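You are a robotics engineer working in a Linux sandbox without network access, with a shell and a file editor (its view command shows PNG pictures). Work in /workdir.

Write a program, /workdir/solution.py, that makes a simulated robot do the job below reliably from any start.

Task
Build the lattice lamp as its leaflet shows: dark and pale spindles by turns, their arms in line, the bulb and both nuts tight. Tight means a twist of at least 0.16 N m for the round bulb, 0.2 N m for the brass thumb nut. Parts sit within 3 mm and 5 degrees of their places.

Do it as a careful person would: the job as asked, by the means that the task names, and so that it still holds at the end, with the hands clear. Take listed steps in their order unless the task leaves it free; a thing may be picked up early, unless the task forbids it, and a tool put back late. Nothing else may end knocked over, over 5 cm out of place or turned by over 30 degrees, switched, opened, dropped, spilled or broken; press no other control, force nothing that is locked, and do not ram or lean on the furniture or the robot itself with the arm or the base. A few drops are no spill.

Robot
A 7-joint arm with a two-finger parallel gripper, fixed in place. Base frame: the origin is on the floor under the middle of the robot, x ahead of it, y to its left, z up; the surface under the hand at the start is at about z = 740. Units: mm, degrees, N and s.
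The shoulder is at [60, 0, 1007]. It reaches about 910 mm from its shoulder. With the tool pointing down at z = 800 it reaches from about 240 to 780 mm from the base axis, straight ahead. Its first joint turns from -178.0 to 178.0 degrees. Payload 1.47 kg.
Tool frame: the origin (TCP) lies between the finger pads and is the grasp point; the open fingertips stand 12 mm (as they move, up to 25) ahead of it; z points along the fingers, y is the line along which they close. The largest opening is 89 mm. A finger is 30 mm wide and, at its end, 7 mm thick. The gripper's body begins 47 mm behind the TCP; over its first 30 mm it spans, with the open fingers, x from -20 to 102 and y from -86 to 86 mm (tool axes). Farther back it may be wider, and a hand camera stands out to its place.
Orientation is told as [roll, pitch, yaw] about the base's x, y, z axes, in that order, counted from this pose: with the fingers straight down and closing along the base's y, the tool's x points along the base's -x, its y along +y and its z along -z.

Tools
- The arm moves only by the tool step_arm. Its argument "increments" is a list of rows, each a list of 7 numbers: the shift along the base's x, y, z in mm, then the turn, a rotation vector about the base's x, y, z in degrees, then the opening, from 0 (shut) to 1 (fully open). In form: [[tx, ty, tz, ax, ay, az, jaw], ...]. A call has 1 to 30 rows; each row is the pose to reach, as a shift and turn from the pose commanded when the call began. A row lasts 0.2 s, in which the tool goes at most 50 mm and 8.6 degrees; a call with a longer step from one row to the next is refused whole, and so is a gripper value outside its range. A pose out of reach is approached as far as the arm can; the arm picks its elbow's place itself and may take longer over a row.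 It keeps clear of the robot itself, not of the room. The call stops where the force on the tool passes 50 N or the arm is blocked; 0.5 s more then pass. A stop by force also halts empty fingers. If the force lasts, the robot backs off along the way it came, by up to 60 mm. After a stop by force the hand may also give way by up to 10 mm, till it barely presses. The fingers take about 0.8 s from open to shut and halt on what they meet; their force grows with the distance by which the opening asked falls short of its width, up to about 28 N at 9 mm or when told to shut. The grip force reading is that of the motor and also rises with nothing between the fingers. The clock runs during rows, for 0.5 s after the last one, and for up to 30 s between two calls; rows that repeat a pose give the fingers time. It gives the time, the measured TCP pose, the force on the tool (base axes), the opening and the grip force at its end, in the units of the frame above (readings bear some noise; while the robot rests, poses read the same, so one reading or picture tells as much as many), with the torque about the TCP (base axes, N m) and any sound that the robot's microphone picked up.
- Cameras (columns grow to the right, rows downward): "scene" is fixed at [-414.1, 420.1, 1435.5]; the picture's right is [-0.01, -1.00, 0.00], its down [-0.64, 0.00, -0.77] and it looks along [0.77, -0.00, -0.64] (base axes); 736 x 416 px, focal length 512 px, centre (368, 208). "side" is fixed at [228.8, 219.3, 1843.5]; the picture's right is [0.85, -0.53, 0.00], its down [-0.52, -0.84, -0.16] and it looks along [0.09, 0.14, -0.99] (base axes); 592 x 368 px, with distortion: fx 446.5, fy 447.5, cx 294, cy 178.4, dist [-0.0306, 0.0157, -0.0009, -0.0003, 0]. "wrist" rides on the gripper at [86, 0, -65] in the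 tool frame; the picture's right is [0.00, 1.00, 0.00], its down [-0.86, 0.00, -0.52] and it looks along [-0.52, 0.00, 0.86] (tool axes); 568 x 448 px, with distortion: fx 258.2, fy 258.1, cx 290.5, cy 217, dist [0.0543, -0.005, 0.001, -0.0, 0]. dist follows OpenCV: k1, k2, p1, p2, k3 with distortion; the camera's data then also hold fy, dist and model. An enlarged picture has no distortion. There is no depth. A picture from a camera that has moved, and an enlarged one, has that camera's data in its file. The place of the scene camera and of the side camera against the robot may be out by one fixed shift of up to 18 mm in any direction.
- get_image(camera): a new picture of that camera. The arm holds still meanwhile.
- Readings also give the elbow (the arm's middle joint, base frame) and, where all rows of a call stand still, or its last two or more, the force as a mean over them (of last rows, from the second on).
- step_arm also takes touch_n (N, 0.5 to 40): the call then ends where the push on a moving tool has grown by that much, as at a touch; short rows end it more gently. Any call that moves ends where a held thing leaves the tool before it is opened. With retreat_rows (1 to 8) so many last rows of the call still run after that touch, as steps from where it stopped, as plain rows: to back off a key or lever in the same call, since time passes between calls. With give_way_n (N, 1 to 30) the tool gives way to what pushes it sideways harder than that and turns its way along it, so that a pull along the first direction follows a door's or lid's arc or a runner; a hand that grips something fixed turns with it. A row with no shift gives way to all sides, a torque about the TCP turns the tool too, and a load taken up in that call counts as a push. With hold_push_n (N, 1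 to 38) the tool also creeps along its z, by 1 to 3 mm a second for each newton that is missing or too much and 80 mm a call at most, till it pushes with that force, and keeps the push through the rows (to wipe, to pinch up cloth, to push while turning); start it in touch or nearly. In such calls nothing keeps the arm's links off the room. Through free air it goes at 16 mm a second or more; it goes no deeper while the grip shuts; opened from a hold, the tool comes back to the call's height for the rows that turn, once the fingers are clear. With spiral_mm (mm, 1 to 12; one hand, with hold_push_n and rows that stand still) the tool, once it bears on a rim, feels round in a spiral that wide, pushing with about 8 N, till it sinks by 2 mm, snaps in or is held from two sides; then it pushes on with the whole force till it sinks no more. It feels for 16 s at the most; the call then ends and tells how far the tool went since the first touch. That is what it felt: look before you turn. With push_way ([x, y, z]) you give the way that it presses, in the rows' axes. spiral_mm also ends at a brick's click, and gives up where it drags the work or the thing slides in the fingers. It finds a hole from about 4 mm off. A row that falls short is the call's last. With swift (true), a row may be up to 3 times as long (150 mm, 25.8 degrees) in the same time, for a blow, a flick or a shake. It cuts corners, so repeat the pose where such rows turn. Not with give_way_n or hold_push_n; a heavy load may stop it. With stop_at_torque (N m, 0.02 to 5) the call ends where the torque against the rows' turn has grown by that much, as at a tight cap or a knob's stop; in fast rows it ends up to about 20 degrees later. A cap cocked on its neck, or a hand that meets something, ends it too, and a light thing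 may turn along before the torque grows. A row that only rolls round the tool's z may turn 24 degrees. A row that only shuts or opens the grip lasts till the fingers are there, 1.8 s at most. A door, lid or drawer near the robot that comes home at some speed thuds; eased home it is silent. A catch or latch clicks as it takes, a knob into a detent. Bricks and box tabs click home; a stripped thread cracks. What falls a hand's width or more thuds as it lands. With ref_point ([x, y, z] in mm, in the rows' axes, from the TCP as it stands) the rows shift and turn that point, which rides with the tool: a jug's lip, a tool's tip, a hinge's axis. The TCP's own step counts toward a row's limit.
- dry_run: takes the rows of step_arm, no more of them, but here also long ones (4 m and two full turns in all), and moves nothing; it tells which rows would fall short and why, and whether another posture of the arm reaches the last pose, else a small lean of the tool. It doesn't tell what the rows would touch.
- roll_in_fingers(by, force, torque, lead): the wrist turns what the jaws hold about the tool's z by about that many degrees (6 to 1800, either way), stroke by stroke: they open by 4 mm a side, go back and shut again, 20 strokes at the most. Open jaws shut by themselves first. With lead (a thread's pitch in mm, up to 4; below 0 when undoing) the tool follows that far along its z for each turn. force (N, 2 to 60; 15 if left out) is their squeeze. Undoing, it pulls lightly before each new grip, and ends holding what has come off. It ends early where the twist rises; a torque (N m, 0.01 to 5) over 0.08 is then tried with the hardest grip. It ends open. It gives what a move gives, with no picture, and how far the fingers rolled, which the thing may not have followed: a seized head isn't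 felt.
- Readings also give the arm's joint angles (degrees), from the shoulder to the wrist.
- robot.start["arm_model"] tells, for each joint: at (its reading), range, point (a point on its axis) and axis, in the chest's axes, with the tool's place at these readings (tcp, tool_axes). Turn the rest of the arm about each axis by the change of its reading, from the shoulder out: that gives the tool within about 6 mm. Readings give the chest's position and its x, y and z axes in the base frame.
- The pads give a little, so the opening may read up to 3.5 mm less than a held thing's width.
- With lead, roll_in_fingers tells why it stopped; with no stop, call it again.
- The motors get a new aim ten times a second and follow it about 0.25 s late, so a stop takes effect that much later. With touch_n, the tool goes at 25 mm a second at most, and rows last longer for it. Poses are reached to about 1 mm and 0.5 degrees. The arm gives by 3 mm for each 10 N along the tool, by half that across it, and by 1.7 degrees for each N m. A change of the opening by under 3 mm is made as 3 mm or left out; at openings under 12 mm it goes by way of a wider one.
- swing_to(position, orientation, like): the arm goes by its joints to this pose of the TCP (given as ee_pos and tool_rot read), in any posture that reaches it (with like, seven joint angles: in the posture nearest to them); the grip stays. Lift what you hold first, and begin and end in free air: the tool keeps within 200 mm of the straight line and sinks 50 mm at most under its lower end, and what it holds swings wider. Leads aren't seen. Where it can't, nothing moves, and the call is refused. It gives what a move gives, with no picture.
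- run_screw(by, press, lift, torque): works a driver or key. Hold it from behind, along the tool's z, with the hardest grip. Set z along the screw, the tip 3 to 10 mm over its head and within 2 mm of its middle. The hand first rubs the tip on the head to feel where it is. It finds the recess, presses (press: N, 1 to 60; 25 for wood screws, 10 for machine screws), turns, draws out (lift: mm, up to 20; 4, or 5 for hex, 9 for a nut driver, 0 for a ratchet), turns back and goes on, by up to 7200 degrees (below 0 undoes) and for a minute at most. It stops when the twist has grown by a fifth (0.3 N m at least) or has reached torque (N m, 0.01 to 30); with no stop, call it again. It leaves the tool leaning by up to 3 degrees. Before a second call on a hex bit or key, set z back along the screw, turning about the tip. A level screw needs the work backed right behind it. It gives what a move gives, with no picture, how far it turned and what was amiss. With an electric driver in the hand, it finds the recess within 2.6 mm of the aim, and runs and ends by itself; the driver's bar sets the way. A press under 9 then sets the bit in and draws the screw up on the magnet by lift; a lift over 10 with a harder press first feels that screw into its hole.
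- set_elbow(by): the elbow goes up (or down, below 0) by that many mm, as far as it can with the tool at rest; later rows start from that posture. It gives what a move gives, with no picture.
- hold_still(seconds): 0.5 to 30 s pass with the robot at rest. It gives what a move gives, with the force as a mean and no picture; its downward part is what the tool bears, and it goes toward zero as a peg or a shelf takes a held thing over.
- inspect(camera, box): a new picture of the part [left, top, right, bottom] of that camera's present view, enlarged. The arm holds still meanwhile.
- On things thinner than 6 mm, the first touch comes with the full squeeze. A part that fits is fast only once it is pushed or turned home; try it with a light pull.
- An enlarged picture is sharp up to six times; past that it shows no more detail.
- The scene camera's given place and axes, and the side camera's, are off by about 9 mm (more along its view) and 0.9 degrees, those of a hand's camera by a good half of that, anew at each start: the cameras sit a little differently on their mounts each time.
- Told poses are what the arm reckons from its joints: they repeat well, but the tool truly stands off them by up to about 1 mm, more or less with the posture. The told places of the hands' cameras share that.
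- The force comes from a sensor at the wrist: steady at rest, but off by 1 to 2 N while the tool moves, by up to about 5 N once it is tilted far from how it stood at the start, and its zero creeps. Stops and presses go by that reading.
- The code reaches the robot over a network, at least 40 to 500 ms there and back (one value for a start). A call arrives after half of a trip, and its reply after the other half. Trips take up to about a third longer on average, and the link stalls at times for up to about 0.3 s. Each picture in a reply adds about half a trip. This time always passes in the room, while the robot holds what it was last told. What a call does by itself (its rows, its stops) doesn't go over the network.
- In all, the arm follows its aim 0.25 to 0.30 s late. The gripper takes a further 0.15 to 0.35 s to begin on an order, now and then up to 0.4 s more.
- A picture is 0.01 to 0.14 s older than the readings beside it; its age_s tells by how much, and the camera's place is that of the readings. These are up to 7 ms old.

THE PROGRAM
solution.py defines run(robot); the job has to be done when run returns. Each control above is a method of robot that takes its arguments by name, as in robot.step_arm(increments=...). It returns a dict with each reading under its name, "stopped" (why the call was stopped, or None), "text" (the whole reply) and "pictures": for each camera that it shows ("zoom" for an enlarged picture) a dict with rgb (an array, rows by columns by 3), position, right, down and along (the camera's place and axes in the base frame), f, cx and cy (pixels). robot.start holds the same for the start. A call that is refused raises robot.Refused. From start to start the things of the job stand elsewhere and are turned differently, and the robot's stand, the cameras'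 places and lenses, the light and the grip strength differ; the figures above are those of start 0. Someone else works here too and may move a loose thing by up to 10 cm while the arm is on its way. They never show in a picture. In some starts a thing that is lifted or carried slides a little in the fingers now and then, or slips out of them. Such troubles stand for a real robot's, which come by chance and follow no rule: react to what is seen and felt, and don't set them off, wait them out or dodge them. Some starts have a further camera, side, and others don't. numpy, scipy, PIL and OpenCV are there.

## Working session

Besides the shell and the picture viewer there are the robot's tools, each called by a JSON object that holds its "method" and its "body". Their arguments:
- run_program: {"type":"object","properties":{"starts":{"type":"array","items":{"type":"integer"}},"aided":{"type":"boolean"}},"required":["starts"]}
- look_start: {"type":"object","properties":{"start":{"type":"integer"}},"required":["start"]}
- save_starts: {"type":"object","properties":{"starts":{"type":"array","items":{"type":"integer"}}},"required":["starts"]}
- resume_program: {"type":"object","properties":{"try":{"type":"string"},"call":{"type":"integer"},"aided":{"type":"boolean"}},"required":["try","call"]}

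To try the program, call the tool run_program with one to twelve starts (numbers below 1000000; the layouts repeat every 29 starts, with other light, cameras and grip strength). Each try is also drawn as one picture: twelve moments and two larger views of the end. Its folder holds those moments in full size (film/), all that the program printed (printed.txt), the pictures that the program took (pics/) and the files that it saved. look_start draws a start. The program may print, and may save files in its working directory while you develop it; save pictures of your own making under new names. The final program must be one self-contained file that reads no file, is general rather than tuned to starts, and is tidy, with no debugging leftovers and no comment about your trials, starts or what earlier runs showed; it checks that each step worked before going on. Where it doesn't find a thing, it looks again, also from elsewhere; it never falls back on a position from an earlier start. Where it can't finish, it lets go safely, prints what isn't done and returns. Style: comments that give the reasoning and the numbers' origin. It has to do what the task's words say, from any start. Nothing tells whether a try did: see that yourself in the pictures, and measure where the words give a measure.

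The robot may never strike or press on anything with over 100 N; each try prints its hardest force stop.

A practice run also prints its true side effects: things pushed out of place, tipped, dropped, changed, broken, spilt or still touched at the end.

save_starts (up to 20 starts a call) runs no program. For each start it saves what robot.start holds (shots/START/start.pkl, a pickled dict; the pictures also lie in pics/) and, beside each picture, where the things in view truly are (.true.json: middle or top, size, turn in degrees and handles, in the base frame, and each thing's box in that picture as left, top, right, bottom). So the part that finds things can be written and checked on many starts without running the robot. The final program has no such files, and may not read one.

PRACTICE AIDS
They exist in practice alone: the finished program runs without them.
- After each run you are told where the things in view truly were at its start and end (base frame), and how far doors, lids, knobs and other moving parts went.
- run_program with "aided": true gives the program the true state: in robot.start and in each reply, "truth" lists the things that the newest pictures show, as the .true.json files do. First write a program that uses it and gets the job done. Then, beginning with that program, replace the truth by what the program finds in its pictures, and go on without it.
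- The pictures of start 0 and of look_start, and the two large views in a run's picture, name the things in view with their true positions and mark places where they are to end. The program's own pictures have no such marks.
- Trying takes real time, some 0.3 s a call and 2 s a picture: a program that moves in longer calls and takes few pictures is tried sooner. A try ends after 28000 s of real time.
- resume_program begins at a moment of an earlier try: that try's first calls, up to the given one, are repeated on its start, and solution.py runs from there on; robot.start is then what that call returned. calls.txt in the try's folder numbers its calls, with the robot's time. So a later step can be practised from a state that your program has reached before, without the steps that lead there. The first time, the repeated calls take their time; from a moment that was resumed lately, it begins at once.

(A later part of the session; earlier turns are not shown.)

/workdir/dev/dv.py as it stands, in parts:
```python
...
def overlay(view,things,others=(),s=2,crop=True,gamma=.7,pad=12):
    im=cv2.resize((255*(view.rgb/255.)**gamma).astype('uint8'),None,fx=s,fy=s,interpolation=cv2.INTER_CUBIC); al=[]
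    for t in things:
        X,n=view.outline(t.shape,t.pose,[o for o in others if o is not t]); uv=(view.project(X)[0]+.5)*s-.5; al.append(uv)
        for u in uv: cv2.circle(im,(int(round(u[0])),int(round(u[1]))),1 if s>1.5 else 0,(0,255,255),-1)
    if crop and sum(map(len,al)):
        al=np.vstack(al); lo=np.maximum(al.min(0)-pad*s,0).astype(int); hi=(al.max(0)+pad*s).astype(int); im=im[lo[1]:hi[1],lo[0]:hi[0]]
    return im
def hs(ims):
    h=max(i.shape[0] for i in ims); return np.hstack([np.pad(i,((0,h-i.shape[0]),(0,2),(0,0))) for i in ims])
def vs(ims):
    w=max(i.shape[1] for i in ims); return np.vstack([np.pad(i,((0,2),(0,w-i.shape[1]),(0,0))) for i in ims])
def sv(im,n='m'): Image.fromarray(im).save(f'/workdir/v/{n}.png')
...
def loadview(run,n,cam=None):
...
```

```bash
cd /workdir && cat dev/h.py dev/x6.py dev/dv.py dg.sh dev/sh.py dev/ed.py
```

```text
# ---- development harness ----
import pickle, time, builtins, os, traceback
from PIL import Image
np.set_printoptions(suppress=True,precision=2,linewidth=170)
_log=open('log.txt','w')
def log(*a): builtins.print(*a,file=_log,flush=True)
def print(*a): log('PRINT',*a); builtins.print(*a)
def show(T): return np.r_[T[:3,3].round(1), Rotation.from_matrix(T[:3,:3]).as_euler('xyz',degrees=True).round(1)].tolist()
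def diff(A,B):
    "B against A: shift of the origin and turn, base axes"
    return np.r_[(B[:3,3]-A[:3,3]).round(1),np.degrees(untwist(B@inverse(A))[3:]).round(1)].tolist()
class Proxy:
    def __init__(s,robot,n=0): s.r=robot; s.n=n; s.start=robot.start; s.Refused=robot.Refused; s.truth=None
    def __getattr__(s,name):
        def call(**k):
            r=getattr(s.r,name)(**k); s.n+=1
            if r.get('truth'): s.truth=r['truth']
            if name not in ('get_image','inspect','hold_still'):
                o={a:b for a,b in k.items() if a!='increments'}
                inc=k.get('increments'); d=f"{len(inc)}x{np.round(inc[-1],1).tolist()}" if inc else ''
                if name=='dry_run': log(f'  #{s.n} dry',r['text'][:200]); return r
                st=(r['stopped'] or '').replace('the force on the tool changed by as much as was asked','TOUCH')
                log(f"  #{s.n} {name if name!='step_arm' else ''}{d}{o or ''} -> {r['ee_pos']} F{r['wrist_force']} T{r['ft_torque']} w{r['gripper_width']} {'j'+str(np.round(r['joint angles']).astype(int).tolist()) if len(k.get('increments',()))>8 else ''} {st[:170]}".replace(', ',',').replace('.0,',',').replace('.0]',']'))
                t=r['text']
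                if name in('roll_in_fingers',) or 'sound' in t or 'spiral_mm' in k: log('    TEXT',' | '.join(l for l in t.split('\n') if not l.startswith(('ee_pos','tool_rot','wrist_f','ft_t','gripper_w','grip_f','joint a','elbow','chest','time','joints allow','mean f'))))
            return r
        return call
def overlay(view,things,others=()):
    im=(255*(view.rgb/255.)**.7).astype('uint8')
    for t in things:
        X,n=view.outline(t.shape,t.pose,[o for o in others if o is not t])
        for u in view.project(X)[0]: cv2.circle(im,(int(round(u[0])),int(round(u[1]))),0,(0,255,255),-1)
    return im
def state(w):
    return dict(n=w.robot.n,things=[(t.kind,t.pose.copy(),t.place) for t in w.table.things],outline=w.table.outline,error=w.arm.camera.error,mount=w.arm.camera.mount,tone=w.arm.camera.table_tone,jaw=w.arm.jaw,aim=w.arm.aim,
        held=w.table.things.index(w.held) if w.held else None,in_hand=w.in_hand,grip=grips(w.held.kind).index(w.grip) if w.held else None,extra={k:v for k,v in vars(w).items() if isinstance(v,(int,float,str,np.ndarray,set))})
def checkpoint(w,name=''):
    os.makedirs('ck',exist_ok=True); d=state(w); d['start']=w.start0; pickle.dump(d,open(f'ck/{w.robot.n}.pkl','wb')); log('CHECKPOINT',w.robot.n,name,'t',w.arm.reply['time'])
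_W=[]
def _view(s,picture,_old=Arm.view):
    v=_old(s,picture)
    if _W:
        w=_W[0]; w.track(); os.makedirs('v',exist_ok=True); v.n=w.robot.n
        pic=dict(picture); pic['rgb']=cv2.imencode('.png',np.ascontiguousarray(picture['rgb'][...,:3]))[1]
        pickle.dump(dict(state(w),pic=pic,tool=s.pose,opening=s.opening,truth=w.robot.truth),open(f'v/{v.n}.pkl','wb'))
    return v
Arm.view=_view
_M=[]
def _match(thing,views,others,_old=match):
    r=_old(thing,views,others)
    if _W and views and hasattr(views[-1],'n') and not _W[0].__dict__.get('quiet'):
        v=views[-1]; v.drawn=getattr(v,'drawn',{}); v.drawn[thing.kind,tuple((thing.centre/30).round())]=Thing(thing.kind,thing.pose.copy(),thing.shape); _M.append((v,thing.kind,r,thing.pose.copy()))
    return r
match=_match
def flush():
    for v in {id(m[0]):m[0] for m in _M}.values(): Image.fromarray(overlay(v,v.drawn.values())).save(f'v/{v.n}.jpg',quality=92)
    out=list(_M); _M.clear(); return out
def true_error(w,kind,pose):
    c=apply(pose,SHAPES[kind].centre); T=[q for q in (w.robot.truth or []) if q.get('name','').replace('bored ','')==kind and 'centre' in q]
    if not T: return ''
    q=min(T,key=lambda q:np.linalg.norm(q['centre']-c)); lean=angle_between(pose[:3,2],UP)
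    return f"TRUE {(q['centre']-c).round(1).tolist()} tilt {min(q.get('tilt',0),180-q.get('tilt',0))} vs {min(lean,180-lean):.1f}"+(f" yaw {(q['yaw']-bearing(pose[:3,0])+90)%180-90:.1f}" if kind!='post' else '')
def sc(m): return f'{m[2][0]:.2f}/{m[2][1]}'
def wrapm(cls,name,after,before=None):
    if not hasattr(cls,name): return
    old=getattr(cls,name)
    def new(s,*a,**k):
        b=before(s,*a,**k) if before else None; r=None
        try: r=old(s,*a,**k); return r
        finally:
            try: after(s,r,b,*a,**k)
            except Exception: log(traceback.format_exc()[-300:])
    setattr(cls,name,new)
def _look(w,r,b,t,*a):
    m=flush(); log('look',m[-1][0].n,t.kind,sc(m[-1]),diff(b,t.pose),true_error(w,t.kind,t.pose))
wrapm(Worker,'look',_look,lambda w,t,*a:t.pose.copy())
def _take(w,r,b,p,*a):
    m=flush(); log('take',m and m[-1][0].n,m and sc(m[-1]),m and diff(b,m[-1][3]),m and true_error(w,p.thing.kind,m[-1][3]),'w',w.arm.opening)
wrapm(Worker,'take',_take,lambda w,p,*a:p.thing.pose.copy())
def _lih(w,r,b,v,*a):
    m=flush(); t=w.held; log('in hand',v.n,' '.join(sc(x) for x in m),diff(m[0][3],m[-1][3]),'ACCEPTED' if np.abs(b-w.in_hand).max()>1e-6 else '',true_error(w,t.kind,m[0][3]))
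wrapm(Worker,'look_in_hand',_lih,lambda w,*a:w.in_hand.copy())
def _lap(w,r,b,v):
    t=w.held; match(t,[v],w.table.others(t)); m=flush(); log('along panel',v.n,sc(m[-1]),'change in panel axes',show(inverse(b)@w.in_hand))
wrapm(Worker,'look_along_panel',_lap,lambda w,*a:w.in_hand.copy())
def _refit(tb,r,b,base,*a):
    flush(); log('refit',base.kind,f'{r[0]:.2f}/{r[1]}',diff(b,base.pose))
wrapm(Table,'refit',_refit,lambda tb,base,*a:base.pose.copy())
wrapm(Worker,'lower',lambda w,r,b,goal,*a:log('lowered',((w.arm.pose@w.in_hand)[:3,3]-goal[:3,3]).round(1).tolist(),'calls',w.robot.n-b),lambda w,*a:w.robot.n)
def _verify(w,r,b,t,*a):
    m=flush(); T=twin(t.kind,m[-1][3],b); log('judge',m[-1][0].n,t.name,r,sc(m[-1]),diff(b@shift(*SHAPES[t.kind].centre),T@shift(*SHAPES[t.kind].centre)),true_error(w,t.kind,m[-1][3]))
wrapm(Builder,'sight',lambda w,r,b,p,v:p.kind=='panel' and log('sight panel',r and show(inverse(w.goal(p)[1])@r.pose)))
wrapm(Builder,'judge',_verify,lambda w,t,*a:w.goal(t)[1].copy())
def _confirm(w,r,b,t,V):
    if len(V)>2: m=flush(); log('confirm',t.kind,sc(m[-1]),show(t.pose))
wrapm(Worker,'confirm',_confirm)
def _plan(w,p,b,place,things):
    if p: log(f'plan {place.name} cost {p.cost:.1f} tilt {p.grip.tilt} final {p.final} take',show(p.source@p.grip.tool),'put',show(p.goal@p.grip.tool),f'{time.process_time()-b:.1f}s')
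wrapm(Builder,'plan',_plan,lambda *a:time.process_time())
def _quiet(tb,*a):
    _W[0].quiet=True; return list(tb.things),time.process_time()
def _rec(tb,r,b,*a):
    w=_W[0]; w.quiet=False; log(f'recognise {time.process_time()-b[1]:.0f}s missing',{k:tb.missing(k) for k in KIT if tb.missing(k)},'gone',[t.kind for t in b[0] if t not in tb.things])
    for t in tb.things:
        if t not in b[0]: log('  +' if len(b[0])<3 else '+',t.kind,f'{getattr(t,"sc",0):.2f}/{getattr(t,"ed",0):.2f}',show(t.pose),true_error(w,t.kind,t.pose))
    log('  rejected',[(t.kind,round(float(t.sc),2),t.centre.round().tolist()) for t in sorted((t for t in tb.rejected if not any(overlap(t,o) for o in tb.things)),key=lambda t:-t.sc)[:3]])
wrapm(Table,'recognise',_rec,_quiet)
def _trials(s,*a,_old=Table.trials):
    for q,e,t in _old(s,*a): t.sc=q; t.ed=e; yield q,e,t
Table.trials=_trials
wrapm(Builder,'install',lambda w,r,b,p:None,lambda w,p:checkpoint(w,'BUILD '+p.name))
wrapm(Builder,'recover',lambda w,r,b,*a:None,lambda w,p,*a:(checkpoint(w,'RECOVER '+p.name),side(w,w.arm.pose[:3,3]-[0,0,40],110),log('TRUTH',[(q['name'][-7:],q['centre'],q['tilt']) for q in w.robot.truth or [] if np.linalg.norm(np.array(q['centre'])-w.arm.pose[:3,3])<250])))
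def begin(robot,ck=None):
    if ck is None:
        w=Builder(Proxy(robot)); w.start0={k:v for k,v in robot.start.items()}
    else:
        d=pickle.load(open(f'/workdir/runs/{ck[0]}/ck/{ck[1]}.pkl','rb')); p=Proxy(robot,d['n']); p.start=d['start']; w=Builder(p); w.start0=d['start']
        vars(w).update(d['extra']); w.arm.note(robot.start); w.arm.jaw=d['jaw']; w.arm.aim=d.get('aim',w.arm.pose); w.arm.camera.error=d['error']; w.arm.camera.table_tone=d['tone']; w.table.outline=d['outline']
        for k,T,b in d['things']: t=Thing(k,T); t.place=b; w.table.things.append(t)
        w.table.plinth=w.table.things[0]; w.held=None if d['held'] is None else w.table.things[d['held']]; w.in_hand=d['in_hand']
        if w.held: w.grip=grips(w.held.kind)[d['grip']]
    _W.append(w); return w
def side(w,p,h=70,cam='scene',name=None):
    sc=w.start0['pictures'][cam]; c=np.array(p)-sc['position']; d=c@sc['along']; u=sc['cx']+sc['f']*(c@sc['right'])/d; v=sc['cy']+sc['f']*(c@sc['down'])/d; r=sc['f']*h/d; H,W=sc['rgb'].shape[:2]
    pic=w.robot.inspect(camera=cam,box=[max(0,u-r*1.3),max(0,v-r),min(W,u+r*1.3),min(H,v+r)])['pictures']['zoom']
    os.makedirs('v',exist_ok=True); Image.fromarray((255*(pic['rgb'][...,:3]/255.)**.7).astype('uint8')).save(f'v/{w.robot.n}s.jpg',quality=92)
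CK=None
ONLY=None
PATIENCE=3
def run(robot):
    w=begin(robot,CK)
    try:
        if not CK: w.survey()
        w.read_leaflet()
        if ONLY: w.places=[p for p in w.places if any(k in p.name for k in ONLY)]
        w.build(); checkpoint(w,'end'); w.empty_hand()
    except Exception as e:
        log('FAIL',repr(e),[f'{f.name}:{f.lineno}' for f in traceback.extract_tb(e.__traceback__) if f.name!='new']); checkpoint(w,'fail')
        side(w,w.arm.pose[:3,3],70)
    print('undone',[p.name for p in w.undone()])
    side(w,w.table.plinth.centre,140)
import sys, glob, pickle, time, json
sys.path.insert(0,'/workdir/dev')
from PIL import Image
import functools
for _f in sorted(glob.glob('/workdir/src/*.py')): exec(compile(open(_f).read(),_f,'exec'))
if 'finger_screen' not in globals():
    @functools.lru_cache(None)
    def finger_screen(w): return Shape(*[Box((-17,17),sorted((s*(w/2-1),s*(w/2+14))),(-45,27)) for s in (1,-1)])
    SHAPES={}
_C=Camera
def Camera():
    c=_C.__new__(_C); c.mount=shift(86,0,-65)@turn('z',90)@turn('x',-31.13); c.error=np.eye(4); c.table_tone=np.array([5.05,.03,.12],np.float32); return c
def oldview(p,cam):
    T=np.eye(4); T[:3,:3]=p['R']; T[:3,3]=p['p']; return View(p,T,p['width'],cam)
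def overlay(view,things,others=(),s=2,crop=True,gamma=.7,pad=12):
    im=cv2.resize((255*(view.rgb/255.)**gamma).astype('uint8'),None,fx=s,fy=s,interpolation=cv2.INTER_CUBIC); al=[]
    for t in things:
        X,n=view.outline(t.shape,t.pose,[o for o in others if o is not t]); uv=(view.project(X)[0]+.5)*s-.5; al.append(uv)
        for u in uv: cv2.circle(im,(int(round(u[0])),int(round(u[1]))),1 if s>1.5 else 0,(0,255,255),-1)
    if crop and sum(map(len,al)):
        al=np.vstack(al); lo=np.maximum(al.min(0)-pad*s,0).astype(int); hi=(al.max(0)+pad*s).astype(int); im=im[lo[1]:hi[1],lo[0]:hi[0]]
    return im
def hs(ims):
    h=max(i.shape[0] for i in ims); return np.hstack([np.pad(i,((0,h-i.shape[0]),(0,2),(0,0))) for i in ims])
def vs(ims):
    w=max(i.shape[1] for i in ims); return np.vstack([np.pad(i,((0,2),(0,w-i.shape[1]),(0,0))) for i in ims])
def sv(im,n='m'): Image.fromarray(im).save(f'/workdir/v/{n}.png')
def show(T): return np.r_[T[:3,3].round(1), Rotation.from_matrix(T[:3,:3]).as_euler('xyz',degrees=True).round(2)].tolist()
def tune(build,dims,thing,views,others=(),steps=(1.,.5,.25,.1),fixed=(),refit=None):
    "coordinate search of dims on a sharp edge score"
    def score():
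        thing.shape=SHAPES[thing.kind]=build(**dims); tot=0;n=0
        for v in views:
            X,nn=v.outline(thing.shape,thing.pose,others,gap=3.)
            if len(X)<3: continue
            o,s,sg=v.nearest_edges(X,nn,slack); tot+=(s*(np.exp(-.5*(o/sg)**2)-.4)).sum()
        return tot
    for st in steps:
        slack=max(st*.9,.25)
        for rep in range(2):
            for k in dims:
                if k in fixed: continue
                x=dims[k]; c=[]
                for d in (-1,-.5,0,.5,1):
                    dims[k]=x+d*st; c.append((score(),-abs(d),dims[k]))
                dims[k]=round(max(c)[2],3)
            score()
            if refit: refit(slack)
    return dims
np.set_printoptions(suppress=True,precision=2,linewidth=170)
def onz(v,uv,z):
    r=v.ray(np.array(uv,float)); e=v.pose[:3,3]; return e+r*(z-e[2])/r[2]
def tri(*pairs):
    A=np.zeros((3,3));b=np.zeros(3)
    for v,uv in pairs:
        r=unit(v.ray(np.array(uv,float))); M=np.eye(3)-np.outer(r,r); A+=M; b+=M@v.pose[:3,3]
    return np.linalg.solve(A,b)
def truth(s):
    tr=json.load(open(f'/workdir/shots/{s}/pics/000_scene.true.json')); return tr if isinstance(tr,list) else tr['things']
STARTS=(1,2,4,8,10,13,14,17,18,19)
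def loadworld(s):
    L=pickle.load(open(f'/workdir/runs/007_start{s}/log.pkl','rb')); cam=Camera(); th,ol,cam.error,cam.table_tone=pickle.load(open(f'/workdir/dev/world{s}.pkl','rb'))
    tb=Table(cam); tb.things=[Thing(*x) for x in th]; tb.plinth=tb.things[0]; tb.outline=ol
    return tb,[oldview(p,cam) for p in L[:20]]
def loadview(run,n,cam=None):
    d=pickle.load(open(sorted(glob.glob(f'/workdir/runs/*{run}'))[-1]+f'/v/{n}.pkl','rb'))
    if cam is None: cam=Camera(); cam.error=d['error']; cam.mount=d.get('mount',cam.mount); cam.table_tone=d['tone']
    if d['pic']['rgb'].ndim<3: d['pic']['rgb']=cv2.imdecode(d['pic']['rgb'],1)
    v=View(d['pic'],d['tool'],d['opening'],cam); v.d=d
    v.things=[Thing(k,T) for k,T,b in d['things']]
    for t,x in zip(v.things,d['things']): t.place=x[2][0] if isinstance(x[2],tuple) else x[2]
    v.held=None if d['held'] is None else v.things[d['held']]
    return v
def loadside(run,n):
    p=pickle.load(open(sorted(glob.glob(f'/workdir/runs/*{run}'))[-1]+f'/v/{n}s.pkl','rb')); return View(p,shift(0,0,5000),50,Camera())
# digest of a run's log
grep -v '^  #\|^  +' /workdir/runs/$1/log.txt | cut -c1-${2:-170}
import sys,glob,re,numpy as np
from PIL import Image, ImageDraw
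d=sys.argv[1]; d=d if '/' in d else sorted(glob.glob(f'/workdir/runs/*{d}*'))[-1]
fs=sorted(glob.glob(d+'/v/*.jpg'),key=lambda f:int(re.findall(r'\d+',f.split('/')[-1])[0]))
if len(sys.argv)>2 and sys.argv[2]!='-': fs=[f for f in fs if eval(sys.argv[2],{'n':int(re.findall(r'\d+',f.split('/')[-1])[0]),'s':f.endswith('s.jpg')})]
W=int(sys.argv[3]) if len(sys.argv)>3 else 480; C=max(1,min(len(fs),1500//W)); H=W*448//568
M=Image.new('RGB',(W*C,H*((len(fs)+C-1)//C)))
for k,f in enumerate(fs):
    im=Image.open(f); im.thumbnail((W,H),Image.LANCZOS); ImageDraw.Draw(im).text((3,3),f.split('/')[-1][:-4],fill='red'); M.paste(im,(k%C*W,k//C*H))
M.save('/workdir/v/m.png'); print(d,len(fs))
def sub(p,*pairs):
    p='/workdir/'+p; s=open(p).read()
    for a,b in pairs:
        assert a in s,(p,a); s=s.replace(a,b)
    open(p,'w').write(s)
def cut(p,a,b,new):
    p='/workdir/'+p; s=open(p).read(); i=s.index(a); j=s.index(b,i) if b else len(s); open(p,'w').write(s[:i]+new+s[j:])
```

```bash
cd /workdir && bash dg.sh 022_start19 260 | head -70; python3 dev/sh.py runs/022_start19 "n in (70,73,76,80,86,100,104,111,164)" 490
```

```text
recognise 198s missing {} gone []
  rejected [('post', 0.06, [195.0, 907.0, 759.0]), ('middle rail', 0.05, [117.0, 844.0, 750.0]), ('post', 0.05, [114.0, 828.0, 772.0])]
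CHECKPOINT 70 BUILD bulb t 87.2
plan bulb cost 6.7 tilt 48 final False take [596.5, 43.6, 774.7, 178.7, -24.7, -8.2] put [689.2, -53.5, 808.3, 180.0, 48.0, -90.0] 0.1s
look 74 bulb 0.79/255 [-0.3, -1.2, -2.7, 0.5, 5.4, -1.4] 
plan bulb cost 6.2 tilt 48 final False take [599.2, 43.5, 777.3, 178.3, -19.3, -9.4] put [689.2, -53.5, 808.3, 180.0, 48.0, -90.0] 0.0s
take 78 0.78/522 [0.1, 0.0, -0.0, -0.2, -1.0, -0.0]  w 44.4
in hand 86 0.62/190 0.73/185 [-0.0, 1.6, -0.1, -0.0, -0.0, 0.0]  
refit holder 0.78/296 [0.3, 0.3, 0.4, 0.0, -0.0, 0.0]
lowered [0.4, 0.0, -0.3] calls 5
plan bulb cost 0.1 tilt 0 final True take [689.5, -44.8, 812.5, -180.0, 0.0, -90.0] put [540.6, 334.8, 870.4, 180.0, 0.0, -92.2] 0.1s
look 98 bulb 0.76/225 [0.3, -1.9, 0.1, -0.0, 0.0, 0.0] 
plan bulb cost 0.0 tilt 0 final True take [689.8, -46.6, 812.6, -180.0, -0.0, -90.0] put [540.6, 334.8, 870.4, 180.0, 0.0, -92.2] 0.0s
take 102 0.77/492 [-0.1, -0.3, 0.7, 0.0, 0.0, -0.0]  w 43.9
in hand 111 0.47/294 0.66/222 [0.4, 12.3, 1.9, 12.9, -0.5, 0.0] ACCEPTED 
refit plinth 0.83/143 [-0.3, -0.6, -0.1, -0.0, -0.0, -0.1]
lowered [3.7, 0.5, 9.1] calls 47
PRINT bulb: the part does not go in
CHECKPOINT 158 RECOVER bulb t 235.7
TRUTH [(' plinth', [520.0, 300.0, 845.0], 0), ('spindle', [506.0, 520.0, 780.0], 0), ('spindle', [644.0, 148.0, 791.0], 0)]
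in hand 164 0.58/230 0.72/180 [0.0, 8.9, 1.7, 8.9, -0.0, 0.0] ACCEPTED 
refit holder 0.76/243 [-1.1, 0.3, -0.2, -0.0, -0.0, 0.0]
lowered [3.7, -1.2, 14.8] calls 51
PRINT setting the bulb aside: the part does not go in
refit plinth 0.77/5521 [0.1, 0.6, -0.3, 0.0, 0.0, 0.1]
judge 245 bulb False 0.15/404 [-0.0, -0.1, -4.4, -0.0, 0.0, 0.0] 
recognise 1s missing {'bulb': 1} gone []
  rejected [('bulb', 0.03, [595.0, 104.0, 784.0]), ('bulb', 0.0, [588.0, 575.0, 758.0])]
recognise 1s missing {'bulb': 1} gone []
  rejected [('bulb', 0.19, [615.0, 38.0, 759.0]), ('bulb', 0.01, [630.0, 59.0, 784.0])]
recognise 1s missing {'bulb': 1} gone []
  rejected [('bulb', 0.01, [676.0, 693.0, 758.0]), ('bulb', 0.0, [624.0, 696.0, 784.0]), ('bulb', 0.0, [612.0, 696.0, 758.0])]
refit plinth 0.74/8125 [0.1, 0.0, 0.6, -0.0, 0.0, -0.0]
recognise 4s missing {} gone []
+ bulb 0.49/0.75 [608.6, -0.3, 755.1, 0.3, 81.2, 80.0] 
  rejected []
CHECKPOINT 342 BUILD bulb t 548.8
PRINT bulb: no grip has room
CHECKPOINT 342 RECOVER bulb t 548.8
TRUTH []
recognise 0s missing {} gone []
  rejected []
CHECKPOINT 364 BUILD bulb t 595.5
PRINT bulb: no grip has room
CHECKPOINT 364 end t 595.5
PRINT undone ['bulb', 'lower left post', 'lower right post', 'lower spindle 5', 'lower spindle 1', 'lower spindle 4', 'lower spindle 3', 'lower spindle 2', 'middle rail', 'upper left post', 'upper right post', 'upper spindle 5', 'upper spindle 1', 'upper spind
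runs/022_start19 3
```

View /workdir/v/m.png

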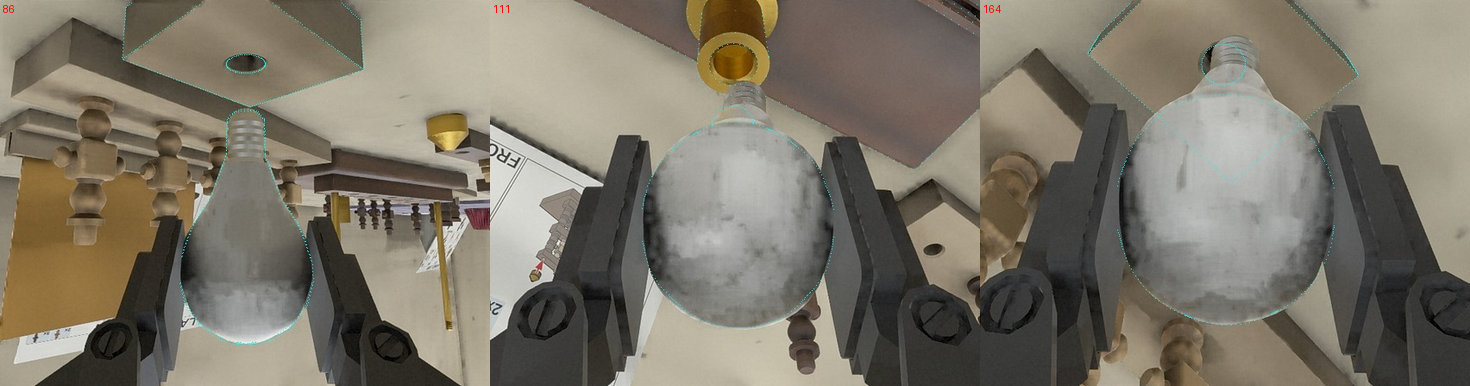

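```bash
cd /workdir && awk '/^  #8[6-9] |^  #9[0-9] |^  #1[01][0-9] |^  #12[0-9] /' runs/022_start19/log.txt | cut -c1-230; python3 - <<'E'
import sys; sys.path.insert(0,'/workdir/dev')
from dv import *
ims=[]
for n in (98,102):
    v=loadview('022_start19',n); b=[t for t in v.things if t.kind=='bulb'][0]
    ims.append(overlay(v,[b],s=1.4,crop=False))
sv(hs(ims))
E
```

```text
  #87 1x[0.2,0.5,0.2,-0.1,0,-0.1,0] -> [689.9,-53.2,845] F[0.6,1,1.2] T[-0.26,0.04,0.04] w44.4  
  #88 4x[0,0,-15.9,0,0,0,0]{'touch_n': 6.0} -> [689.9,-53.7,829.7] F[0.3,0.8,1.6] T[-0.28,0.03,0.03] w44.4  
  #89 6x[0,0,-8.5,0,0,0,0]{'touch_n': 14.0} -> [689.7,-53.3,820.6] F[0.4,0.7,1.2] T[-0.24,0.04,0.04] w44.4  
  #90 2x[0,0,-7.4,0,0,0,0]{'touch_n': 8.0} -> [689.5,-53.6,813.5] F[0.2,0.3,1.3] T[-0.22,0.02,0.02] w44.4  
  #91 4x[0,0,-6,0,0,0,0]{'touch_n': 9.0} -> [689.8,-53.7,808.9] F[-0.4,0.5,3.2] T[-0.16,-0.01,-0.03] w44.4  
  #92 1x[0,0,0,0,0,0,0.6] -> [689.7,-53,807.4] F[0.2,0.8,1.6] T[-0.26,0.02,0.02] w54.7  
  #93 4x[0,0,15,0,0,0,0.6] -> [689.9,-53.6,821.7] F[0.4,0.8,1.3] T[-0.23,0.05,0.04] w54.7  
  #94 3x[0,0,35,0,0,0,0.6] -> [690.1,-53.5,856.9] F[0.5,0.2,1.6] T[-0.2,0.05,0.05] w54.7  
  #95 1x[0,0,0,0,0,0,0.6] -> [690.2,-53.5,857] F[0.5,0.3,1.6] T[-0.21,0.05,0.05] w58.1  
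  #96 7x[-0,8.8,15.3,-48.8,-0,-0,0.6] -> [689.9,-44.9,872.8] F[-0.3,-0.1,0.6] T[0.02,-0.04,0] w58.1  
  #99 1x[0.2,-1.8,-10.1,-0.1,0.1,0.1,0.6] -> [690.7,-46.5,863.6] F[-0.2,0.6,0.1] T[-0.09,-0.03,0] w58.1  
  #100 11x[0,0,-50,0,0,0,0.6]{'touch_n': 6.0} -> [690,-46.5,812.1] F[0.4,-0.2,0.3] T[0.03,0.05,0] w58.1 j[7,42,-15,84,12,56,79] 
  #103 1x[0,0,0,0,0,0,0] -> [690,-46.5,812.6] F[0.3,0.1,0.6] T[-0.01,0.04,0] w44.4  
  #105 5x[0,0,20,0,0,0,0]{'touch_n': 12.0} -> [690.1,-46.1,832.8] F[0.2,0.1,0.2] T[-0.01,0.03,-0.01] w43.9  
  #106 2x[0,0,30,0,0,0,0] -> [690.3,-47.1,863] F[-0.4,0.4,0] T[-0.06,-0.07,0] w43.9  
  #107 4x[0.4,-0.6,130,0,0,0.1,0] -> [690.5,-47.1,992.8] F[0.2,-0.2,0.3] T[0.03,0.03,0] w43.9  
  #108 11x[-149.7,382.3,0,-0,-0.1,-2.5,0] -> [540.5,335.3,993] F[0.1,0,-0.1] T[0,0.01,0] w43.9 j[41,22,-8,84,3,74,125] 
  #109 3x[0,-0,-100,-0,0,-0,0] -> [540.8,335.5,892.8] F[0.1,-0.2,0.1] T[0.02,0.02,0] w43.9  
  #112 4x[-0.1,1.6,0.1,-12.8,0.6,-0,0] -> [541.2,336.2,893.1] F[0.1,0.6,0.1] T[-0.09,0.01,0] w43.9  
  #113 3x[0,0,-11.1,0,0,0,0]{'touch_n': 6.0} -> [541.1,336.6,881.3] F[0,0,0.4] T[0.02,-0.01,0.01] w43.9  
  #114 6x[0,0,-8.5,0,0,0,0]{'touch_n': 14.0} -> [541.5,337.2,878.6] F[-1,-0.5,7.3] T[-0.08,0.06,0] w43.9  
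  #115 1x[-0.7,-0.4,0,0,0,0,0]{'touch_n': 14.0} -> [541.4,337.3,878.6] F[-0.3,-0.3,7.1] T[0.03,-0.04,0.01] w43.9  
  #116 2x[2.1,0.8,7.5,0,-0,0,0] -> [542,336.4,880.8] F[-0.3,0,-0.4] T[-0.01,-0.04,0.01] w43.9  
  #117 6x[0,0,-7.5,0,0,0,0]{'touch_n': 14.0} -> [542.7,338,878.2] F[-0.9,-0.1,6.9] T[-0.15,0.07,-0.01] w43.9  
  #118 2x[-1.1,1,7.5,0,0,0,0] -> [540.7,338.5,880.8] F[0.1,-0.2,0.3] T[0.04,0.02,-0.01] w43.9  
  #119 5x[0,0,-7.5,0,0,0,0]{'touch_n': 14.0} -> [541.7,339.9,877.9] F[-0.6,0.1,6.8] T[-0.12,0.06,-0.01] w43.9  
  #120 2x[-1.4,-0.6,7.5,0,0,0,0] -> [539.6,338,880.4] F[0,0.3,-0.4] T[-0.05,0,0] w43.9  
  #121 6x[0,0,-7.5,0,0,0,0]{'touch_n': 14.0} -> [539.8,338.6,878.3] F[-0.8,-0.1,7.4] T[-0.07,0.03,0] w43.9  
  #122 2x[0,-1.5,7.5,0,0,0,0] -> [539.8,336.1,880.2] F[0.4,0.5,-0.1] T[-0.08,0.06,-0.01] w43.9  
  #123 5x[0,0,-7.5,0,0,0,0]{'touch_n': 14.0} -> [540.7,337.1,878.5] F[-0.6,0.4,7.3] T[-0.09,0.02,0] w43.9  
  #124 2x[1.4,-0.6,7.5,0,0,0,0] -> [540.5,335.5,880.6] F[-0.2,-0.2,-0.4] T[0.02,-0.03,0] w43.9  
  #125 6x[0,0,-7.5,0,0,0,0]{'touch_n': 14.0} -> [541.4,336.9,878.4] F[-1.4,-0.2,7.1] T[-0.17,0.05,0] w43.9  
  #126 1x[-0.8,-0.1,0,0,0,0,0]{'touch_n': 14.0} -> [541.3,336.9,878.4] F[-0.3,0.6,6.5] T[-0.11,-0.04,0.01] w43.9  
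  #127 2x[1.9,1.1,7.5,0,0,0,0] -> [542,336.2,880.3] F[-0.1,0.1,-0.2] T[-0.02,-0.02,0] w43.9  
  #128 6x[0,0,-7.5,0,0,0,0]{'touch_n': 14.0} -> [543.2,337.8,878.2] F[-0.9,-0.1,7.1] T[-0.14,0.11,-0.02] w43.9  
  #129 2x[1.3,1.2,7.5,0,0,0,0] -> [543.1,337.8,880] F[0.1,0.1,-0.1] T[-0.01,0.01,-0.01] w43.9  
```

View /workdir/v/m.png

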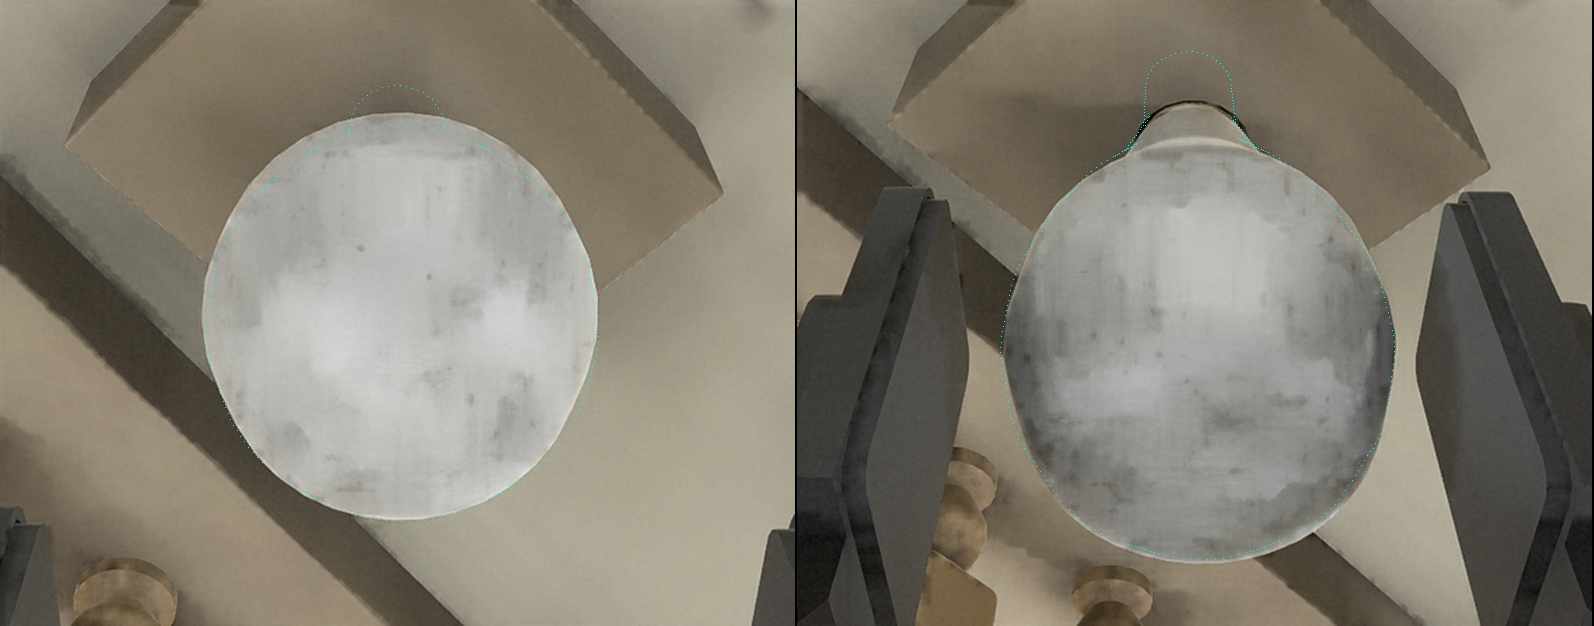

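```bash
cd /workdir && for s in 1 2 10 14; do echo == $s; awk '/BUILD bulb/{p=1} /BUILD lower/{p=0} p' runs/022_start$s/log.txt | grep -v "j\[" | grep -E "w4[345]|^[a-z]|TEXT" | cut -c1-150 | awk '{printf "%s\n",$0}' | grep -E "^[a-z]|1x\[0,0,0,0,0,0,0\]|0,0,20,0|roll_in|TEXT" | cut -c1-200; done
```

```text
== 1
plan bulb cost 5.2 tilt 36 final False take [596.7, -124.0, 774.0, 178.9, -35.8, -92.1] put [583.6, -17.3, 809.9, 180.0, 36.0, -90.0] 0.1s
look 74 bulb 0.77/269 [0.7, 0.6, -2.0, 6.0, -0.3, 0.1] 
plan bulb cost 4.9 tilt 24 final False take [597.3, -124.6, 776.6, 178.9, -41.8, -91.9] put [583.6, -15.2, 811.1, 180.0, 24.0, -90.0] 0.1s
  #79 1x[0,0,0,0,0,0,0] -> [597.1,-124.2,776.6] F[0.3,0,0] T[-0.01,0.04,-0.02] w44.4  
  #81 4x[0,0,20,0,0,0,0]{'touch_n': 12.0} -> [597.1,-124.2,797.1] F[0.2,0,-0.6] T[-0.03,0.02,-0.01] w44.4  
take 78 0.76/551 [-0.0, -0.5, 0.1, -1.5, 0.1, 0.0]  w 44.4
in hand 85 0.62/224 0.65/222 [0.1, 2.1, -0.2, 0.8, -0.0, 0.0]  
refit holder 0.80/249 [0.0, 0.2, 0.2, 0.0, -0.0, 0.0]
lowered [0.9, 0.1, 0.6] calls 5
plan bulb cost 0.0 tilt 0 final True take [583.6, -10.4, 812.3, -180.0, 0.0, -90.0] put [412.2, 333.3, 871.0, 180.0, 0.0, -63.2] 0.1s
look 97 bulb 0.74/223 [1.2, -2.4, 0.4, -0.0, 0.0, 0.0] 
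plan bulb cost 0.0 tilt 0 final True take [584.8, -12.8, 812.6, -180.0, -0.0, -90.0] put [412.2, 333.3, 871.0, 180.0, 0.0, -63.2] 0.1s
  #102 1x[0,0,0,0,0,0,0] -> [584.6,-12.7,812.8] F[0.3,-0.1,0.1] T[0.02,0.04,0.01] w44.4  
  #104 4x[0,0,20,0,0,0,0]{'touch_n': 12.0} -> [584.7,-13,832.5] F[0.3,0.2,-0.6] T[-0.01,0.04,-0.02] w44.4  
take 101 0.78/488 [0.0, -0.2, 0.9, 0.0, -0.0, -0.0]  w 44.4
in hand 110 0.62/283 0.70/290 [-0.9, 2.1, 0.5, 2.3, 1.1, -0.0]  
refit plinth 0.88/132 [1.1, -0.7, -0.1, -0.0, -0.0, 0.0]
lowered [0.1, -0.9, 1.4] calls 4
    TEXT fingers rolled: 360.0 | strokes: 3
    TEXT fingers rolled: 360.0 | strokes: 3
    TEXT fingers rolled: 309.0 | strokes: 4 | stopped: the twist at the wrist rose to the torque asked for
judge 122 bulb True 0.69/224 [0.4, 0.6, -0.2, -0.0, 0.0, 0.0] 
== 2
plan bulb cost 3.6 tilt 0 final True take [256.0, -375.7, 768.7, -177.8, -69.3, 35.2] put [495.5, -14.0, 871.0, 179.9, -0.0, -119.6] 0.1s
look 78 bulb 0.80/316 [-0.4, -1.7, 1.4, -1.2, 1.1, -0.7] 
plan bulb cost 1.6 tilt 0 final True take [255.6, -376.3, 771.8, -178.7, -67.7, 35.3] put [495.5, -14.0, 871.0, -179.9, 0.0, 30.4] 0.0s
  #83 1x[0,0,0,0,0,0,0] -> [255.3,-376.4,772.1] F[-0.4,1.2,0.1] T[-0.08,-0.01,-0.17] w44.1  
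  #85 5x[0,0,20,0,0,0,0]{'touch_n': 12.0} -> [255.7,-376.1,791.3] F[-0.3,1.1,-0.7] T[-0.02,-0.08,-0.15] w44.1  
take 82 0.77/625 [0.1, 0.2, 0.1, 0.5, -0.6, 0.1]  w 44.1
in hand 90 0.71/289 0.71/286 [-0.8, -0.4, -1.4, 0.5, -0.8, -0.0]  
refit plinth 0.78/346 [0.9, 0.2, -0.5, 0.0, -0.0, 0.0]
lowered [0.9, 1.0, 1.4] calls 4
    TEXT fingers rolled: 360.0 | strokes: 3
    TEXT fingers rolled: 360.0 | strokes: 3
    TEXT fingers rolled: 309.0 | strokes: 4 | stopped: the twist at the wrist rose to the torque asked for
judge 102 bulb True 0.60/223 [-1.5, -0.4, -1.8, 0.0, -0.0, -0.0] 
== 10
plan bulb cost 5.2 tilt -36 final False take [665.8, -176.8, 773.0, 179.3, 38.4, -98.6] put [724.3, -74.2, 809.9, 180.0, -36.0, -75.0] 0.1s
look 74 bulb 0.94/188 [-0.1, -2.5, -3.0, -4.2, 0.7, 0.3] 
plan bulb cost 5.2 tilt -36 final False take [666.3, -177.4, 774.4, 179.2, 34.1, -98.3] put [724.3, -74.2, 809.9, 180.0, -36.0, -75.0] 0.1s
  #79 1x[0,0,0,0,0,0,0] -> [666.4,-177.6,773.7] F[0.1,0,-0.1] T[0.01,0.01,0.01] w44.4  
  #81 5x[0,0,20,0,0,0,0]{'touch_n': 12.0} -> [666.8,-177.9,793.7] F[0.4,-0.2,-0.5] T[0.04,0.05,0.03] w44.4  
take 78 0.82/348 [-0.7, -2.0, -7.8, -7.7, 1.2, 0.4]  w 44.4
in hand 87 0.67/166 0.93/166 [-1.9, 7.5, 1.0, 8.5, 2.2, -0.0] ACCEPTED 
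refit holder 0.79/122 [-0.6, -0.4, 0.1, -0.0, -0.0, -0.0]
lowered [0.5, -0.2, 1.5] calls 5
plan bulb cost 0.0 tilt 0 final True take [725.4, -81.0, 812.2, -180.0, -0.0, -75.0] put [610.0, 253.4, 871.3, -179.9, -0.0, -77.2] 0.1s
look 100 bulb 0.71/226 [1.1, -0.5, 0.3, 0.0, 0.0, 0.0] 
plan bulb cost 0.0 tilt 0 final True take [726.5, -81.5, 812.4, -180.0, 0.0, -75.0] put [610.0, 253.4, 871.3, -179.9, -0.0, -77.2] 0.0s
  #105 1x[0,0,0,0,0,0,0] -> [726.2,-81.6,812.5] F[0.5,0,0.4] T[0.01,0.07,0.01] w44.0  
  #107 4x[0,0,20,0,0,0,0]{'touch_n': 12.0} -> [726.4,-81.7,832.7] F[0.3,0.3,-0.2] T[-0.06,0.05,0] w44.0  
take 104 0.75/493 [-0.0, -0.4, 1.2, 0.0, 0.0, 0.0]  w 44.0
in hand 111 0.68/291 0.73/293 [-0.3, 1.0, 1.0, 2.3, 0.6, 0.0]  
refit plinth 0.75/337 [0.2, -0.8, 0.1, 0.0, -0.0, -0.1]
lowered [0.3, -0.7, 0.6] calls 4
    TEXT fingers rolled: 360.0 | strokes: 3
    TEXT fingers rolled: 360.0 | strokes: 3
    TEXT fingers rolled: 311.0 | strokes: 4 | stopped: the twist at the wrist rose to the torque asked for
judge 123 bulb True 0.67/223 [0.7, 0.7, 0.2, -0.0, 0.0, -0.0] 
== 14
plan bulb cost 0.0 tilt 0 final True take [693.0, -102.6, 812.0, 180.0, 0.0, -120.0] put [600.4, 318.0, 870.5, -180.0, -0.0, -113.0] 0.1s
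look 75 bulb 0.77/223 [-0.3, -1.1, 0.5, -0.0, -0.0, 0.0] 
plan bulb cost 0.0 tilt 0 final True take [692.7, -103.7, 812.5, -180.0, 0.0, -120.0] put [600.4, 318.0, 870.5, -180.0, -0.0, -113.0] 0.1s
  #80 1x[0,0,0,0,0,0,0] -> [692.8,-103.7,812.4] F[0,0,0.2] T[0.01,0.01,-0.01] w45.6  
  #82 5x[0,0,20,0,0,0,0]{'touch_n': 12.0} -> [691.8,-103.3,832.4] F[0,-0.1,-0.4] T[0.02,0,-0.01] w45.6  
take 79 0.77/485 [-0.1, -0.1, 0.6, 0.0, 0.0, -0.0]  w 45.6
in hand 88 0.69/293 0.72/294 [0.9, 2.0, 0.0, 1.9, -0.8, 0.0]  
refit plinth 0.87/134 [-0.7, -0.3, -0.0, 0.0, -0.0, 0.0]
lowered [-0.6, -0.8, 1.1] calls 4
    TEXT fingers rolled: 360.0 | strokes: 3
    TEXT fingers rolled: 360.0 | strokes: 3
    TEXT fingers rolled: 313.0 | strokes: 4 | stopped: the twist at the wrist rose to the torque asked for
judge 100 bulb True 0.70/222 [0.6, -0.2, -0.2, 0.0, 0.0, -0.0] 
```

```bash
cd /workdir && cat > dev/m30.py <<'E'
import sys; sys.path.insert(0,'/workdir/dev')
from dv import *
ims=[]
for run,n in (('022_start19',86),('022_start1',85),('022_start14',88),('022_start14',100),('022_start19',74),('022_start2',78)):
    v=loadview(run,n); b=[t for t in v.things if t.kind=='bulb'][0]
    ims.append(overlay(v,[b],v.things,s=1.5,crop=True))
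sv(vs([hs(ims[:3]),hs(ims[3:])]))
E
python3 dev/m30.py
```

```text
(no output)
```

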